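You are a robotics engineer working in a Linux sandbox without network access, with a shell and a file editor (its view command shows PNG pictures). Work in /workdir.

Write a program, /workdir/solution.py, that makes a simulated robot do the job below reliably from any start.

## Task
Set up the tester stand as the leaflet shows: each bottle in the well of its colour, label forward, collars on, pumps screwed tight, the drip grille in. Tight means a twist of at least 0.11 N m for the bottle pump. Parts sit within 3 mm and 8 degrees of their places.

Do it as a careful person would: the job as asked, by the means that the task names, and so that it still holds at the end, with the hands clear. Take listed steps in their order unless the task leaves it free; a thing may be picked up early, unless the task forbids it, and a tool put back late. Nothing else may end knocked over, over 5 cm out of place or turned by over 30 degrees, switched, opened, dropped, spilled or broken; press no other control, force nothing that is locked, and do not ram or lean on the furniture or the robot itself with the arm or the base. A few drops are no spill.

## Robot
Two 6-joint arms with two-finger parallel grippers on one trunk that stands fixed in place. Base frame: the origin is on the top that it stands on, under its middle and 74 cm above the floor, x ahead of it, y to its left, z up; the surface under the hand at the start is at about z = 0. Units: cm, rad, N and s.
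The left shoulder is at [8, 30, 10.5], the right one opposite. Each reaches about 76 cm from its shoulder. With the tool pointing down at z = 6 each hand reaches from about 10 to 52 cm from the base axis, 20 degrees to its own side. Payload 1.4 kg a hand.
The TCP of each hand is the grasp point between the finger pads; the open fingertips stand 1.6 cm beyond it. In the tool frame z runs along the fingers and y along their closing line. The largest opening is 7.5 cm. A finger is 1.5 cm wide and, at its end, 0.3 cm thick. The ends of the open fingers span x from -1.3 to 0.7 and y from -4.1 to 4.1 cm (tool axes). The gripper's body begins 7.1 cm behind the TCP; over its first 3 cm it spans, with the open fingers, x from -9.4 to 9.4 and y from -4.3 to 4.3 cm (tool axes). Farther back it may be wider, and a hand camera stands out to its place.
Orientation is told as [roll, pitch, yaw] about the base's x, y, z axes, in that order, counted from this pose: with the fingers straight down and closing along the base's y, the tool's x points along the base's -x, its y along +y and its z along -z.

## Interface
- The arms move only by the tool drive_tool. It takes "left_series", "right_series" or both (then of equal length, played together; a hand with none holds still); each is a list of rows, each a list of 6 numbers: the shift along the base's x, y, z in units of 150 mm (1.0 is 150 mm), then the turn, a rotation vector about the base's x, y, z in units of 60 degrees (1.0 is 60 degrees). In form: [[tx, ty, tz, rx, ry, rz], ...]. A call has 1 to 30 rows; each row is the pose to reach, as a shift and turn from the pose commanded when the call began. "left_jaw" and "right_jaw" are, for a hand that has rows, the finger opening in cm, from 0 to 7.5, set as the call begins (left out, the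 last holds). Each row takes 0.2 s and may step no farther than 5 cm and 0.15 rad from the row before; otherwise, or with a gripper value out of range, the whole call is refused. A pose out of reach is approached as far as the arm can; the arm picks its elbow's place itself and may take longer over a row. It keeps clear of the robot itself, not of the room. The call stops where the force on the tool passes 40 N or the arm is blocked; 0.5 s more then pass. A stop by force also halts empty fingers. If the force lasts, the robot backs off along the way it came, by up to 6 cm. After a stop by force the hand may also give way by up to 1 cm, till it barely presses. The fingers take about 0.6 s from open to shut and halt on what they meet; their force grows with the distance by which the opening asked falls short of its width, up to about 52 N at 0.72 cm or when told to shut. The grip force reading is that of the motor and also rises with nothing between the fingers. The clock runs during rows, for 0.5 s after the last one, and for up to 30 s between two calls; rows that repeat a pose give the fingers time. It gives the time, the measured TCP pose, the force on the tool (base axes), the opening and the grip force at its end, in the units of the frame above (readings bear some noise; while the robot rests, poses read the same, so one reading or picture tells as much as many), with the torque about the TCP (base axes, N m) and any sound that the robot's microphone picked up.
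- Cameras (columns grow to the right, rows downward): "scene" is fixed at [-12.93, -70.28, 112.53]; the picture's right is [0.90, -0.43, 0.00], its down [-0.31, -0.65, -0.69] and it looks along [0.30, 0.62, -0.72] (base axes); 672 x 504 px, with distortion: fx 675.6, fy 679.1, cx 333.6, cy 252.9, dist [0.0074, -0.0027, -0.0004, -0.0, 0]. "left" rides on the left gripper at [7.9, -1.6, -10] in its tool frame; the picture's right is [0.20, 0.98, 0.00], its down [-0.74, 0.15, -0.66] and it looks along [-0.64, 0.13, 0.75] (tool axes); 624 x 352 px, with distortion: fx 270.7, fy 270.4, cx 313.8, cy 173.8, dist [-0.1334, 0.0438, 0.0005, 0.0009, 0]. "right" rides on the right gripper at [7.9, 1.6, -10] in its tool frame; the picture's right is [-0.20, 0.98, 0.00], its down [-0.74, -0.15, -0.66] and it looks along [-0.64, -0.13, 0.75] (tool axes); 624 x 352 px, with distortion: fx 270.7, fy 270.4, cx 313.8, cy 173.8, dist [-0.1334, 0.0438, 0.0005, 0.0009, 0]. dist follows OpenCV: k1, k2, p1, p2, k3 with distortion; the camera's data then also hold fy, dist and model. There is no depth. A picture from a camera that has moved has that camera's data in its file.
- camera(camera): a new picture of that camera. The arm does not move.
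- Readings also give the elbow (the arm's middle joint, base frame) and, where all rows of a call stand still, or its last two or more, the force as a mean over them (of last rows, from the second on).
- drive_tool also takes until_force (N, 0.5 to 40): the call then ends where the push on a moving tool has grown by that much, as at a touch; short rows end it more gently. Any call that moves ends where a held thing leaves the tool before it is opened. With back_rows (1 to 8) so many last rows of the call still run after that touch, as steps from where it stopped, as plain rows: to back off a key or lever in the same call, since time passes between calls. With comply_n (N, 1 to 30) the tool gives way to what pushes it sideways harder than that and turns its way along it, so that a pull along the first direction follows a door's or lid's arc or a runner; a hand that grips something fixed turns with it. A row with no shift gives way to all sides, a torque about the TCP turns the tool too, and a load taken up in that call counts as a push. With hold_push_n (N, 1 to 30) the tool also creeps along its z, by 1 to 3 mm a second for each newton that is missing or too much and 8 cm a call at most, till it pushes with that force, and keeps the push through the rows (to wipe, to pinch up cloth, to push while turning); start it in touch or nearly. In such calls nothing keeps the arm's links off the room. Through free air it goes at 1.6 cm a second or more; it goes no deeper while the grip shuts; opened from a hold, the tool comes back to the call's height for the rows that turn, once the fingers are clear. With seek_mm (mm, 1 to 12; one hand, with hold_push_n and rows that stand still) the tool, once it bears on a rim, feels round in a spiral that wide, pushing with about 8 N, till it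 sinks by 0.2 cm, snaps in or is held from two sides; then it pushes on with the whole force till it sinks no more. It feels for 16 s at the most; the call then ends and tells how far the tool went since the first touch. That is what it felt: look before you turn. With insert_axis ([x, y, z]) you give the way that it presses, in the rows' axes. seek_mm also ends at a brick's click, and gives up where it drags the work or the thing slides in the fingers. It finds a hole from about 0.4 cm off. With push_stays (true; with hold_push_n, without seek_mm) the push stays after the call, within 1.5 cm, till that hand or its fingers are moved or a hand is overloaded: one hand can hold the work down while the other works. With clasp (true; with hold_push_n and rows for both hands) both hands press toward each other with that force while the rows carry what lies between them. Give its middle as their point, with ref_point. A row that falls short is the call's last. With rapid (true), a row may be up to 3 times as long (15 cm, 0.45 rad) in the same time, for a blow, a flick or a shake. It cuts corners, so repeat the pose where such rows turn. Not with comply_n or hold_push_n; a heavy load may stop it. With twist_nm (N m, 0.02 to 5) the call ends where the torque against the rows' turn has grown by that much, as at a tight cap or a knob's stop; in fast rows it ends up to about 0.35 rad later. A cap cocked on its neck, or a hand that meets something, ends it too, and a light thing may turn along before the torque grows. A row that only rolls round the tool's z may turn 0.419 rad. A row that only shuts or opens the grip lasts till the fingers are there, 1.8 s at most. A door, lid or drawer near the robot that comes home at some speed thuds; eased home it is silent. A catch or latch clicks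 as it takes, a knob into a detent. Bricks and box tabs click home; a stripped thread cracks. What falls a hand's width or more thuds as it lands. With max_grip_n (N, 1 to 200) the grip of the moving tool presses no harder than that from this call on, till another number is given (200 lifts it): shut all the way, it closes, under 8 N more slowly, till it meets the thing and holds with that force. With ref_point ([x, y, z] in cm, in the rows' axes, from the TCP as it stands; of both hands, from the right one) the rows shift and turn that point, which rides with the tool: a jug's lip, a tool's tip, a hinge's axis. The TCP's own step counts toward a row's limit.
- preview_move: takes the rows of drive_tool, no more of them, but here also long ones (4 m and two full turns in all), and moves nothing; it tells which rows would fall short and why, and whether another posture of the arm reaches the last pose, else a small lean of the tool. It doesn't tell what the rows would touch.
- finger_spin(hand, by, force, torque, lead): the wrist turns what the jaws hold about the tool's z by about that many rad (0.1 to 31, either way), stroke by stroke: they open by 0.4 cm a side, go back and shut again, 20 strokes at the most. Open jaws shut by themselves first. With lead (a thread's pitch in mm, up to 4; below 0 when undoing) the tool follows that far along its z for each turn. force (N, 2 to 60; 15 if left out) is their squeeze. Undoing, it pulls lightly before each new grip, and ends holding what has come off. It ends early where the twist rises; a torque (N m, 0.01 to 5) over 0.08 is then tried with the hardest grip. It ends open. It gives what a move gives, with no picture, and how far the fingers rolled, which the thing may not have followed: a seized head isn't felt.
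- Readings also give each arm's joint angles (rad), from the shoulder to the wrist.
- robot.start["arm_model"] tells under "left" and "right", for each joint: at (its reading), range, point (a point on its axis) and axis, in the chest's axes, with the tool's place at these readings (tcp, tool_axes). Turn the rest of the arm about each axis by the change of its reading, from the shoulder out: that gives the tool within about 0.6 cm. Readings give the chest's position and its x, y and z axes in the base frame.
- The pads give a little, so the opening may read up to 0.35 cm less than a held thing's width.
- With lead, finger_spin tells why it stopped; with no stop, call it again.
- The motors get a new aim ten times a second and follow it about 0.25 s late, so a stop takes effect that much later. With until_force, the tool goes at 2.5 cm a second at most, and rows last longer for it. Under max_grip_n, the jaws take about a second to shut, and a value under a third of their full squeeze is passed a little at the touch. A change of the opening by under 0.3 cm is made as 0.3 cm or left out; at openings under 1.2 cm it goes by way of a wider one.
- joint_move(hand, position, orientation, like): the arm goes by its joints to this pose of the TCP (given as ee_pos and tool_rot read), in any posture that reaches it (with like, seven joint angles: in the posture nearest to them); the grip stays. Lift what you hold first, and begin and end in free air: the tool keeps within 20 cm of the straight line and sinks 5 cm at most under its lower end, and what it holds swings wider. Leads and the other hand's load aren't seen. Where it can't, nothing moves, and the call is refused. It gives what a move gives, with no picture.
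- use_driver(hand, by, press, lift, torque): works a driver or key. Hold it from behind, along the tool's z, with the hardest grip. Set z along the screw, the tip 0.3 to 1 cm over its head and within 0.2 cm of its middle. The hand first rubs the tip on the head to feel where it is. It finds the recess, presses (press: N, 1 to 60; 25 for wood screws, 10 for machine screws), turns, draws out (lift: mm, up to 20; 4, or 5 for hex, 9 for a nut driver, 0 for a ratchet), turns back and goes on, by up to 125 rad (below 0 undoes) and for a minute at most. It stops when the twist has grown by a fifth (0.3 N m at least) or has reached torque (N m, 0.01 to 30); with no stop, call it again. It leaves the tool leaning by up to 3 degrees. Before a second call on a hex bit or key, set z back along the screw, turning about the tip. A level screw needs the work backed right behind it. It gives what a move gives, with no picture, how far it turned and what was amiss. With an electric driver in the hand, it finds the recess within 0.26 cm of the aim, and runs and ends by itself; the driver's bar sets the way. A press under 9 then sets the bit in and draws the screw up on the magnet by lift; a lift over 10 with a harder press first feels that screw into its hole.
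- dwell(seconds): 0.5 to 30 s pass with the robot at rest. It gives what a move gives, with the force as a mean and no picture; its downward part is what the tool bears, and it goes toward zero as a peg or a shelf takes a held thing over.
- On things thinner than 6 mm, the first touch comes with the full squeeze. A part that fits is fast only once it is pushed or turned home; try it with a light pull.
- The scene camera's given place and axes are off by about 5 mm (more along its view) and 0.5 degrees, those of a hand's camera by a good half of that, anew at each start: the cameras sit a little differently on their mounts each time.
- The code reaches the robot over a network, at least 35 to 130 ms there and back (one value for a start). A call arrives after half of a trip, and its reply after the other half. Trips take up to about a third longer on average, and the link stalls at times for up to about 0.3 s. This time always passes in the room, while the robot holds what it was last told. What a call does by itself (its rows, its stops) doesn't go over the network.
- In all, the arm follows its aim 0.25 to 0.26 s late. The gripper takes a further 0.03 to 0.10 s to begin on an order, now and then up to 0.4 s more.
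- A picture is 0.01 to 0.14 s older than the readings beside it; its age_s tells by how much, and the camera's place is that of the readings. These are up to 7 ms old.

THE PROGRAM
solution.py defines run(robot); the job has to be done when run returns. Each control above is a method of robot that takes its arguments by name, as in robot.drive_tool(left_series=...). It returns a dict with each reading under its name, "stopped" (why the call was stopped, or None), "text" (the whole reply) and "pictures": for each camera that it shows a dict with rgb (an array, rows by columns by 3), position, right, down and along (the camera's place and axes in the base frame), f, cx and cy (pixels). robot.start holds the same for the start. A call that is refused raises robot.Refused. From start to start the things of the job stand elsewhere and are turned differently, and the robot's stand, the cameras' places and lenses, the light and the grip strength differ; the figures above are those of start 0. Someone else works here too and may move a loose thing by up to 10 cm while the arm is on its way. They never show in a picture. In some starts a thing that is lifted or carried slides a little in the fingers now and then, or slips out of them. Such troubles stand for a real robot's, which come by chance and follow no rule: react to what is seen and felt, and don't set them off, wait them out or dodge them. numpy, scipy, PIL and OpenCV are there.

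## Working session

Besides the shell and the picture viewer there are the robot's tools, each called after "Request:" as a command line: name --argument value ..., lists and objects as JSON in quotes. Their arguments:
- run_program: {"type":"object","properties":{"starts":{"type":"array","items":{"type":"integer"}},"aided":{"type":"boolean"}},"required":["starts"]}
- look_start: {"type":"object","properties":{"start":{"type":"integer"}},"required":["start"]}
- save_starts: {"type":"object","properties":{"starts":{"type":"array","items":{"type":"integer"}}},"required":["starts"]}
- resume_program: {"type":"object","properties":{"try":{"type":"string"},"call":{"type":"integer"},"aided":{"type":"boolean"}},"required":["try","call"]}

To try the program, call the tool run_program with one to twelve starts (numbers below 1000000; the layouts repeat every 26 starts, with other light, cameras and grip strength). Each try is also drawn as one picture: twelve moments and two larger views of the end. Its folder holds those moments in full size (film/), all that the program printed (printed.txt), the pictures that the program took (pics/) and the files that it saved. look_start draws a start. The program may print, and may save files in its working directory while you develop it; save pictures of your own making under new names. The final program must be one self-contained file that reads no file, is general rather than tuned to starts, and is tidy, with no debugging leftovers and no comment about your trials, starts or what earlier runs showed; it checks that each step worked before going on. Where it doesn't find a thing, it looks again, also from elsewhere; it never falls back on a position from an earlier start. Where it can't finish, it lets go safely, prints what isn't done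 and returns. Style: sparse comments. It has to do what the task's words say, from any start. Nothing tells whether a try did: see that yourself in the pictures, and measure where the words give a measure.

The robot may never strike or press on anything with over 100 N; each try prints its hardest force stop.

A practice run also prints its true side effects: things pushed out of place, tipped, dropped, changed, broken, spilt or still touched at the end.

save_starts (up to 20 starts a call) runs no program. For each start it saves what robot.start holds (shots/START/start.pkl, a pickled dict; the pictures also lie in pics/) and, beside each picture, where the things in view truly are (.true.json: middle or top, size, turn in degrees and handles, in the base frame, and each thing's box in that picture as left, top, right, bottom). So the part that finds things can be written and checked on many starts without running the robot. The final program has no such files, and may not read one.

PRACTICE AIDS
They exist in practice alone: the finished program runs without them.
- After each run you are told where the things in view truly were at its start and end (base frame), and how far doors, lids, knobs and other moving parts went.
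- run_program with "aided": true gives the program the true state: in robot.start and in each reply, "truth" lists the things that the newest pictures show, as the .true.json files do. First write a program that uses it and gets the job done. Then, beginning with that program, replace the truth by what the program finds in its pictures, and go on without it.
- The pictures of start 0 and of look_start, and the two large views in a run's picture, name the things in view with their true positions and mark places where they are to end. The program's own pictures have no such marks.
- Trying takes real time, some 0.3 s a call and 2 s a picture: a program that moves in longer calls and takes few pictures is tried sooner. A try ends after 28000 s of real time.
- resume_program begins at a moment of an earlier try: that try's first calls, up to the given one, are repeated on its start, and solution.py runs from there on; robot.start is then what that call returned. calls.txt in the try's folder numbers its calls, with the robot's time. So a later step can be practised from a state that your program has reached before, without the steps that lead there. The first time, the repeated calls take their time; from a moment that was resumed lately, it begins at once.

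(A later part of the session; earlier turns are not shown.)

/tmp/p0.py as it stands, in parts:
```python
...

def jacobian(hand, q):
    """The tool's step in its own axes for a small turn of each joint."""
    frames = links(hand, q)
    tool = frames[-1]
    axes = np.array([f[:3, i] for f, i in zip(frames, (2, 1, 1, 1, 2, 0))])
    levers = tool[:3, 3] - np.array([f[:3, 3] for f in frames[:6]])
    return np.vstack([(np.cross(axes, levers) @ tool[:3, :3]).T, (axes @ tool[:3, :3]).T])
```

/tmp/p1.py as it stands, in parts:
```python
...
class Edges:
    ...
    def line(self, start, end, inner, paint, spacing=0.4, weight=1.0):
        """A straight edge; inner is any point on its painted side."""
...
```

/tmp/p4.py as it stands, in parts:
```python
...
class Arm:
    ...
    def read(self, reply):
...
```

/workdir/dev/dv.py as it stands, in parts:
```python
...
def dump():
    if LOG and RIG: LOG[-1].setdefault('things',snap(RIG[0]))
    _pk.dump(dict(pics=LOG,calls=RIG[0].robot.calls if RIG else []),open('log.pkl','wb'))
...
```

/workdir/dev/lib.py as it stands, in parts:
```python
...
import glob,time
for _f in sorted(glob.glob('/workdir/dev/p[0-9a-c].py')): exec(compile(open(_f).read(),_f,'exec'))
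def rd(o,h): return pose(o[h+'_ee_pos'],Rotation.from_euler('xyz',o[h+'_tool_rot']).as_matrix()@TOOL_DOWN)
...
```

```bash
cd /workdir/dev; cat ed.py; cat > /tmp/e.py <<'E'
import ast,re,glob,io,tokenize
s=open('p0.py').read()
i=s.index('\n\ndef jacobian'); s=s[:i]; open('p0.py','w').write(s.rstrip('\n')+'\n')
LIM=124
def wrap(line):
    """break one physical line inside brackets at the shallowest, latest good point"""
    try: toks=[]
    finally: pass
    g=tokenize.generate_tokens(io.StringIO(line.lstrip()+'\n').readline)
    ind=len(line)-len(line.lstrip())
    try:
        for t in g: toks.append(t)
    except tokenize.TokenError: pass
    stack=[];cands=[]
    for k,t in enumerate(toks):
        c=t.start[1]+ind
        if t.string in '([{' and t.type==tokenize.OP: stack.append(c+1)
        elif t.string in ')]}' and t.type==tokenize.OP and t.string:
            if stack: stack.pop()
        elif stack:
            if t.string==',' : cands.append((len(stack),0,c+1,stack[-1]))
            elif t.string in('for','if','and','or','else') and t.type==tokenize.NAME: cands.append((len(stack),-1,c-1,stack[-1]))
    good=[x for x in cands if x[2]<=LIM-4 and x[3]+len(line[x[2]:].strip())<=LIM and len(line[x[2]:].strip())>14]
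    if not good: return None
    d,p,c,col=min(good,key=lambda x:(x[0],x[1],-x[2]))
    return line[:c].rstrip()+'\n'+' '*col+line[c:].strip()
for f in sorted(glob.glob('p[0-9a-c].py')):
    src=open(f).read(); out=[]
    for n,l in enumerate(src.split('\n')):
        if len(l)>LIM and '"""' not in l and not l.lstrip().startswith('#'):
            w=wrap(l)
            if w: print('OK ',f,n+1); print(w); l=w
            else: print('NO ',f,n+1,l)
        elif len(l)>LIM: print('DOC',f,n+1,l)
        out.append(l)
    new='\n'.join(out)
    assert ast.dump(ast.parse(new))==ast.dump(ast.parse(src)),f
    open('/tmp/w_'+f,'w').write(new)
E
python /tmp/e.py
```

```text
def sub(f,a,b,n=1):
    s=open(f).read(); assert a in s,(f,a); open(f,'w').write(s.replace(a,b) if n==0 else s.replace(a,b,n))
def between(f,a,b,new):
    s=open(f).read(); i=s.index(a); j=s.index(b,i) if b else len(s); open(f,'w').write(s[:i]+new+s[j:])
NO  p1.py 127                 return 0.5 * pure + 0.5 * ramp(spread + 6 - off, 12) * ramp(saturation - 0.45 * least - 0.008 / (self.light + 0.01), 0.4 * least)
OK  p1.py 143
                return ramp(self.light / (floor + 0.01) - 1.1, 0.16) * ramp(self.light - 0.55,
                                                                            0.3) * ramp(0.16 - saturation, 0.1)
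OK  p4.py 88
        cost = travel(nodes[:, None],
                      nodes) * (1 + np.interp(heights, (0, cruise, 50), (0.15 * cruise, 0, 1.5)).mean(0)) + 3
OK  p4.py 131
        self.shown = pose(reply[hand + "_ee_pos"],
                          Rotation.from_euler("xyz", reply[hand + "_tool_rot"]).as_matrix() @ TOOL_DOWN)
OK  p4.py 162
        lever = sum(share * norm(frames[k][..., :2, 3] - BASES[self.hand][:2])
                    for k, share in ((2, 0.18), (3, 0.36), (5, 0.36), (6, 0.1)))
OK  p5.py 33
    for contour in cv2.findContours(cv2.morphologyEx(mask, cv2.MORPH_CLOSE, np.ones((3, 3))), cv2.RETR_EXTERNAL,
                                    cv2.CHAIN_APPROX_SIMPLE)[0]:
OK  p5.py 69
        yield [flat(*picture.on_level(uv, z)[0, :2], yaw) for z in (5, 3, 7.5)
               for yaw in np.arange(3) * PI / 3], Bottle.SPREAD
OK  p5.py 73
        yield [places[k] @ flat(0, 0, yaw) for k in np.argsort(-scores)[:7]
               for yaw in (0, PI / 2)], (2, 2, 1.2, 0.2, 0.2, 0.2)
DOC p5.py 95     """Black lumps of a pump head's size, each with the attitudes that best explain a white tube, and standing on its head."""
OK  p5.py 117
            yield [pose(spot + 2.05 * EZ, rot(PI * EX))
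                   for spot in floors(picture, uv[i[k], j[k]], 2.2)], Collar.SPREAD[:5] + (0.14,)
OK  p5.py 139
    tones = np.where(picture.shows(uv)[:, None], np.log(sample(picture.rgb, uv) + 0.05), np.nan).reshape(len(bars),
                                                                                                         3, 3, 3).mean(2)
OK  p5.py 147
    contrast, apart = slot_contrast(picture, place[None], slots,
                                    [np.linspace(-1, 1, 7)])[0, :, 0], strip_contrast(picture, place, slots)
OK  p5.py 152
    shares = np.maximum(shares,
                        np.where(np.abs(slots) < 17, beyond / np.maximum(ndimage.maximum_filter1d(beyond, 5), 0.7), 0))
NO  p5.py 158         striped = contrast[inner].min() > 0.13 and contrast[outer].max() < 0.25 * contrast[inner].min() and not beyond[outer].min() > 0.5
NO  p5.py 159         toned = beyond[inner].min() > 0.4 and apart[outer].max() < 0.4 * beyond[inner].min() and contrast[outer].max() < 0.08
OK  p5.py 168
    gains = np.sqrt(np.clip(slot_contrast(picture, places, np.arange(-13.0 - lengthwise, 14 + lengthwise), rows), 0,
                            0.5)).mean(2) - 0.2
OK  p5.py 175
        return grid(PHASES, np.arange(-side, side + 0.01, 0.15 + 0.15 * (side > 0.5)), [0], [0], [0],
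                    np.linspace(-angle, angle, 7))
OK  p5.py 179
    along, nearer, pitch = grid(PHASES, np.arange(-depth, depth + 0.01, 0.15),
                                np.arange(-0.047 * depth, 0.05 * depth, 0.007)).T
DOC p5.py 197     """Stretches that are striped at the pitch of a grille's slots, each as a grille that lies level and as one that may not."""
OK  p5.py 204
        ripple = np.clip(shade - cv2.GaussianBlur(shade, (0, 0), 2), -0.12, 0.12) * cv2.erode(valid.astype(np.uint8),
                                                                                              np.ones((5, 5)))
OK  p6.py 89
        held = [s for arm in self.arms.values() if arm.load and arm.load not in without
                for s in arm.load.solids(arm.tool @ arm.grip)]
DOC p6.py 113         """How far off its place a seated bottle's neck seems in the picture, going by its neighbours and the collars too."""
NO  p6.py 115                  if part.seated and isinstance(part, (Bottle, Collar)) and picture.shows(picture.project(carry(part.pose, part.skin))).any()]
DOC p6.py 132         """A new picture; where it shows the stand, or that seated bottle, it tells where the camera and its hand truly are."""
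OK  p6.py 155
            return Fit(thing.draw, tool @ grip, [picture], in_grip(thing, tool, grip, slide),
                       np.minimum(reaches, thing.FINEST), covers=covers)
OK  p7.py 74
            turn = spout_turn(picture, thing.pose,
                              [t for t in self.of_kind(Pump) if t.sure and norm(t.centre - thing.centre) > 2.5])
OK  p7.py 76
                other = Fit(thing.draw, thing.pose @ flat(0, 0, turn), [picture], thing.spread + JITTER, (3, 2, 2),
                            covers=self.covers(thing))
OK  p7.py 84
            return fit.quality > 0.55 and fit.share > 0.4 and scale > 7 and count_slots(picture, thing.pose,
                                                                                        self.covers(thing)) == 0
OK  p7.py 118
        fit = fit_thing(thing, picture, starts, thing.spread + slack ** 2 * JITTER, 0.5 + 0.3 * slack,
                        self.covers(thing), thing.pose)
OK  p7.py 146
        confirmed = [t for t in self.standing(self.stand, *self.fixtures) if t.sure and not t.seated
                     and self.check(t, picture)]
OK  p7.py 166
            fit = fit_thing(leaflet, picture, [leaflet.pose], leaflet.spread + JITTER * 0.2,
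                            1.8 + leaflet.spread[0, 0] / 2, self.covers(leaflet))
DOC p7.py 242         """Goes by the scene camera, with the arms swung out of its view; where the stand stays hidden, by the hands' cameras."""
OK  p8.py 25
    return q, np.where(margin > 0.05,
                       0.12 / np.maximum(margin, 0.01) + 0.3 * np.maximum(np.abs(q[0, ..., 4]) - 0.9, 0), np.inf)
DOC p8.py 76         """Tries many sets of numbers within bounds and varies those that rate best; gives the best in order, and their ratings."""
OK  p8.py 88
        room, itself, balls = self.room(arm, thing, alone=True), Room(None, [thing],
                                                                      []), gripper_balls(arm.hand, shaft.opening)
OK  p8.py 94
            return np.min([itself.gaps(sweep)
                           for sweep in sweeps + [moved_balls(squared, finger_balls(shaft.width + 0.5))]], 0)
OK  p8.py 100
            worth[keep] += 4 * np.minimum(own_gaps(tries[keep]) - 0.2,
                                          0) - 0.6 * np.abs(tries[keep, 3]) - 0.05 * costs[keep]
OK  p8.py 105
        return Grips(round_shaft(shaft, *best.T),
                     *(np.full(len(best), value) for value in (shaft.width, shaft.opening, 7.0)))
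OK  p8.py 123
            load = np.min([self.gaps(thing, shifted(thing.pose, share * shifts[keep]), others)
                           for share in (0.3, 0.5, 0.7, 1)], 0)
OK  p8.py 124
            worth[keep] = np.interp(hand, (-9, 0.2, 1),
                                    (-18, 0.4, 0.8)) + np.minimum(load, 0.7) + np.minimum(3 * margin.min(0)[keep], 0.3)
OK  p8.py 178
            rows, holds = np.unravel_index(np.argsort(through,
                                                      axis=None)[:min(150, np.isfinite(through).sum())], costs.shape)
OK  p8.py 182
                for level, daring, part in ((self.level(thing), thing.daring, own & (rows == 0)),
                                            (0.0, 0.0, own & (rows > 0))):
OK  p8.py 188
        return Move(totals[i, j], thing, arms[j // count],
                    *(column[j % count] for column in (grips.tool, grips.opening, grips.width)),
OK  p8.py 205
        gaps = np.minimum(self.gaps(thing, places, self.fixtures),
                          0.7) + np.minimum(self.gaps(thing, places, self.standing(thing)), 0)
OK  p8.py 211
        tools = np.r_[stations(thing, thing.pose @ move.grip, self.way_out(thing)),
                      [self.stand.pose @ move.target @ move.grip]]
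OK  p8.py 226
                grips = joined(grips,
                               *(self.odd_grips(thing, arm, shaft) for arm in self.arms.values() for shaft in thing.SHAFTS))
OK  p9.py 28
        q, margin = arm.solve(inv(arm.error) @ shifted(arm.tool @ pose(axes=rot(self.random.normal(0, 0.07,
                                                                                                   (count, 3)))), shifts))
OK  p9.py 30
        worth = gaps[-1] + 5 * (gaps.min(0) - gaps[0]) + 3 * np.minimum(margin,
                                                                        0.2) - 99 * ((margin < 0) | (travel(arm.q, q) > 6))
DOC p9.py 35         """Makes sure that the load still lies in the hand as it did; one that has slid badly is to be put down and taken anew."""
OK  p9.py 46
        still, risen = (sum(Fit(part.draw, shifted(part.pose, up * EZ), [picture],
                                (0.25, 0.25, 0.15, 0.03, 0.03, 0.02), (6, 4, 2),
OK  p9.py 75
            if arm.solve(tool)[1] < 0.01 or room.clearance(q, gripper_balls(arm.hand, move.opening),
                                                           1)[0] < -0.05 - thing.daring:
OK  p9.py 132
        lowest = circle(1.2, 0,
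                        4) if bottle and height < 4 else thing.skin[thing.skin[:, 2] < thing.skin[:, 2].min() + 0.01]
OK  p9.py 172
            if self.sink(arm, seat, gate.inside) or not self.withdraw(arm,
                                                                      (gate.entry + 0.5 - self.height(arm, seat)) * EZ):
OK  p9.py 195
        self.go(arm, arm.solve(above @ inv(arm.grip))[0], upright=(arm.grip[:3, 2], tilt)
                if isinstance(thing, Bottle) else None)
OK  pa.py 29
            return Fit(pump.draw, pump.pose, [picture], (0.3, 0.3, 0.4, 0.02, 0.02, 0.02), (10, 6, 3, 2),
                       covers=self.covers(pump))
DOC pa.py 44         """The most of that turn that the arm can give the pump in one go, its fingers clear of the spout: turn, first yaw, lean."""
OK  pb.py 24
            places = np.concatenate([hinge(2, np.arange(24) * PI / 12,
                                           well + (Pump.REST if isinstance(thing, Pump) else Bottle.SHOULDER) * EZ)
OK  pb.py 45
        return [other for other in others if self.gaps(thing, places, [other]).min() < 0.4] + (self.brushed(move, 1.5)
                                                                                               if move else [])
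DOC pb.py 84         """Tells whether the thing is in its seat, looking from elsewhere too if it doesn't seem so; else notes where it is."""
OK  pb.py 96
                thing.pose = levelled(thing.pose,
                                      place @ flat(0, 0, spout_turn(picture, place, set(self.of_kind(Pump)) - {thing})))
OK  pb.py 114
        bottle = self.bottle_under(self.stand.pose @ move.target) if move.final and isinstance(thing,
                                                                                               (Collar, Pump)) else None
OK  pb.py 144
        self.subject = next((thing for thing in self.loose() if isinstance(thing, due) and thing.sure
                             and thing.remote), None)
DOC pb.py 155         """Looks for what is missing, in the empty seats too; where no picture is clear, the likeliest find is taken for it."""
DOC pb.py 170         """The load has slipped: what still hangs in the fingers is to be put down near by, what is gone is to be looked for."""
```

```bash
cd /workdir/dev; rm /tmp/w_*; sed -n 86,90p p4.py; sed -n 28,35p p5.py; sed -n 136,170p p5.py; sed -n 200,207p p5.py; sed -n 112,118p p6.py; sed -n 80,86p p7.py; sed -n 162,168p p7.py; sed -n 120,126p p8.py; sed -n 186,190p p8.py; sed -n 203,207p p8.py; sed -n 25,32p p9.py; sed -n 44,49p p9.py; sed -n 73,77p p9.py; sed -n 192,197p p9.py
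```

```text
        heights = [carry(forward(hand, nodes[:, None] * share + nodes * (1 - share)), at_tool[::9, :3])[..., 2].min(-1)
                   for share in (0.17, 0.5, 0.83)]
        cost = travel(nodes[:, None], nodes) * (1 + np.interp(heights, (0, cruise, 50), (0.15 * cruise, 0, 1.5)).mean(0)) + 3
        known = set()
        for _ in range(40 + count):

def blobs(picture, paint, free, z, areas):
    """Patches of a paint whose size would be within areas (square cm) at the height z: their middle pixels."""
    mask = ((picture.mask(paint) > 0.5) & free).astype(np.uint8)
    found = []
    for contour in cv2.findContours(cv2.morphologyEx(mask, cv2.MORPH_CLOSE, np.ones((3, 3))), cv2.RETR_EXTERNAL, cv2.CHAIN_APPROX_SIMPLE)[0]:
        moments = cv2.moments(cv2.convexHull(contour))
        if moments["m00"] >= 6:
    """For each slot, how much the bars on both sides of it differ in tone from the ground beside the grille."""
    bars = np.r_[slots - 0.5, slots[-1] + 0.5]
    uv = picture.project(carry(place, grid(bars, np.r_[-3.4:-2.7:0.3, -0.8:0.9:0.8, 2.8:3.5:0.3], [Grille.TOP])))
    tones = np.where(picture.shows(uv)[:, None], np.log(sample(picture.rgb, uv) + 0.05), np.nan).reshape(len(bars), 3, 3, 3).mean(2)
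    apart = np.fmin(norm(tones[:, 1] - tones[:, 0]), norm(tones[:, 1] - tones[:, 2]))
    return np.minimum(apart[1:], apart[:-1])


def count_slots(picture, place, covers):
    """How many slots farther on the grille truly lies, or None where neither of its ends is plain to see."""
    slots, eye = np.arange(-36.0, 37), point(inv(place), picture.pose[:3, 3])
    contrast, apart = slot_contrast(picture, place[None], slots, [np.linspace(-1, 1, 7)])[0, :, 0], strip_contrast(picture, place, slots)
    covered = covers.block(picture.pose[:3, 3], carry(place, grid(slots, [0], [Grille.TOP])))
    contrast[covered] = apart[covered] = np.nan
    shares = np.clip(contrast / ndimage.maximum_filter1d(np.maximum(np.nan_to_num(contrast), 0.08), 5), 0, 1)
    beyond = (slots * (slots - eye[0]) > 0) * np.nan_to_num(apart)
    shares = np.maximum(shares, np.where(np.abs(slots) < 17, beyond / np.maximum(ndimage.maximum_filter1d(beyond, 5), 0.7), 0))
    shift = best_run(np.minimum(shares[None, 3:-3], 0.7) - 0.35, 20)[1]
    for side in (-1, 1):
        last = 36 + shift + 13 * side
        inner, outer = last - side * np.arange(3), last + side * np.arange(1, 3)
        pitch = norm(np.diff(picture.project(carry(place, grid(slots[last] + (-0.5, 0.5), [0], [Grille.TOP]))), axis=0))
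        striped = contrast[inner].min() > 0.13 and contrast[outer].max() < 0.25 * contrast[inner].min() and not beyond[outer].min() > 0.5
        toned = beyond[inner].min() > 0.4 and apart[outer].max() < 0.4 * beyond[inner].min() and contrast[outer].max() < 0.08
        if (striped and pitch > 3.8) or (toned and pitch > 2.8):
            return shift
    return None


def best_striped(picture, place, steps, rows, lengthwise):
    """Of the places that these steps lead to, the one at which a grille's slots match the picture best."""
    places = place @ pose(steps[:, :3] + Grille.TOP * EZ, rot(steps[:, 3:])) @ pose(-Grille.TOP * EZ)
    gains = np.sqrt(np.clip(slot_contrast(picture, places, np.arange(-13.0 - lengthwise, 14 + lengthwise), rows), 0, 0.5)).mean(2) - 0.2
    k, shift = best_run(gains - 0.004 * norm(steps * (1, 1, 1, 15, 15, 15))[:, None], lengthwise)
    return places[k] @ pose(shift * EX)
    found = []
    for level in (0.0, Stand.TOP - 0.3):
        xs, ys, uv = from_above(picture, 0.25, level + Grille.TOP)
        shade, valid = sample(picture.mask("shade"), uv), sample(free.astype(np.float32), uv) > 0.99
        ripple = np.clip(shade - cv2.GaussianBlur(shade, (0, 0), 2), -0.12, 0.12) * cv2.erode(valid.astype(np.uint8), np.ones((5, 5)))
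        windows = np.lib.stride_tricks.sliding_window_view(ripple, (24, 24))[::6, ::6]
        i, j = np.nonzero(valid[12::6, 12::6][:windows.shape[0], :windows.shape[1]])
        strength = np.abs(windows[i, j].reshape(-1, 576) @ waves)
    def offset_of(self, bottle, picture, spread):
        """How far off its place a seated bottle's neck seems in the picture, going by its neighbours and the collars too."""
        parts = [(part, self.covers(part)) for part in self.standing()
                 if part.seated and isinstance(part, (Bottle, Collar)) and picture.shows(picture.project(carry(part.pose, part.skin))).any()]
        neck = bottle.pose @ pose(10.5 * EZ)

        def draw(edges):
            thing.label += label_evidence(picture, thing, self.covers(thing))
            if thing.label < 0:
                thing.pose, thing.label = thing.pose @ flat(0, 0, PI), -thing.label
        if isinstance(thing, Grille):
            return fit.quality > 0.55 and fit.share > 0.4 and scale > 7 and count_slots(picture, thing.pose, self.covers(thing)) == 0
        eased = 0.04 * min(len(thing.views), 3)
        return (fit.quality > 0.58 - eased and fit.share > 0.6 - 1.5 * eased and scale > 9 - 12 * eased
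    def follow_fixtures(self, picture):
        """The leaflet stands loose; the rack is bolted down, but seems a little off where the arm is."""
        leaflet, rack = self.fixtures[:2]
        if picture.scale(leaflet.centre) > 5:
            fit = fit_thing(leaflet, picture, [leaflet.pose], leaflet.spread + JITTER * 0.2, 1.8 + leaflet.spread[0, 0] / 2, self.covers(leaflet))
            if fit.quality > 0.45 and fit.support > 15:
                leaflet.pose, leaflet.spread = flat(*fit.pose[:2, 3], yaw_of(fit.pose)), fit.covariance + JITTER * 0.5
            q, margin = arm.solve(np.array(path + [shifted(tools, 0.25 * shifts + LIFT), shifted(tools, -1.3 * EZ)]))
            keep, worth = np.flatnonzero(margin.min(0) > 0.05)[:1000], np.full(len(tries), -np.inf)
            hand = np.min([room.clearance(postures, balls, 0.75) for postures in q[:-1, keep]], 0)
            load = np.min([self.gaps(thing, shifted(thing.pose, share * shifts[keep]), others) for share in (0.3, 0.5, 0.7, 1)], 0)
            worth[keep] = np.interp(hand, (-9, 0.2, 1), (-18, 0.4, 0.8)) + np.minimum(load, 0.7) + np.minimum(3 * margin.min(0)[keep], 0.3)
            return worth - 1.5 * tries[:, 1] - 0.6 * tries[:, 3] ** 2

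        else:
            return None
        return Move(totals[i, j], thing, arms[j // count], *(column[j % count] for column in (grips.tool, grips.opening, grips.width)),
                    inv(self.stand.pose) @ places[i], i <= len(seats))

        shifts = np.concatenate([circle(radius, 0.5, 24) for radius in range(2, 12)])
        places = shifted(thing.pose, shifts)
        gaps = np.minimum(self.gaps(thing, places, self.fixtures), 0.7) + np.minimum(self.gaps(thing, places, self.standing(thing)), 0)
        return shifts[np.argmax(gaps - 0.1 * norm(shifts))]

        """Takes an arm that is hemmed in a little way toward more room."""
        room, count = self.room(arm), 200
        shifts = self.random.normal(0, 1.1, (count, 3)) + self.random.uniform(0, 3, (count, 2)) @ [EZ, -arm.tool[:3, 2]]
        q, margin = arm.solve(inv(arm.error) @ shifted(arm.tool @ pose(axes=rot(self.random.normal(0, 0.07, (count, 3)))), shifts))
        gaps = np.array([room.clearance(arm.q + share * (q - arm.q), arm.balls(), 0.5) for share in np.linspace(0, 1, 6)])
        worth = gaps[-1] + 5 * (gaps.min(0) - gaps[0]) + 3 * np.minimum(margin, 0.2) - 99 * ((margin < 0) | (travel(arm.q, q) > 6))
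        if worth.max() > gaps[0, 0]:
            arm.glide([q[worth.argmax()]], 0.3)
        """Whether a seated bottle and its collar are rather seen that much above their seats."""
        parts = [part for part in self.seated((Bottle, Collar)) if norm((part.pose - bottle.pose)[:2, 3]) < 2]
        still, risen = (sum(Fit(part.draw, shifted(part.pose, up * EZ), [picture], (0.25, 0.25, 0.15, 0.03, 0.03, 0.02), (6, 4, 2),
                                covers=self.covers(*parts)).support for part in parts) for up in (0, rise))
        return risen > 1.2 * still + 5

            if thing.pose[:3, 0] @ planned[:3, 0] < 0.9 and not isinstance(thing, Collar):
                raise Trouble(f"the {thing} lies otherwise than it seemed")
            if arm.solve(tool)[1] < 0.01 or room.clearance(q, gripper_balls(arm.hand, move.opening), 1)[0] < -0.05 - thing.daring:
                raise Trouble(f"the {thing} can't be taken as planned")
            arm.line(tool @ pose((0, 0, -back)), 6 if back else 3.5)
        arm, thing = move.arm, move.thing
        above = shifted(self.stand.pose @ move.target, thing.hover * EZ if move.final else LIFT)
        tilt = max(thing.tilt, angle_between(above[:3, 2], EZ), 0.2) + 0.3
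        self.go(arm, arm.solve(above @ inv(arm.grip))[0], upright=(arm.grip[:3, 2], tilt) if isinstance(thing, Bottle) else None)
        picture = self.look(arm.hand, bottle)
        self.watch(arm, picture)
```

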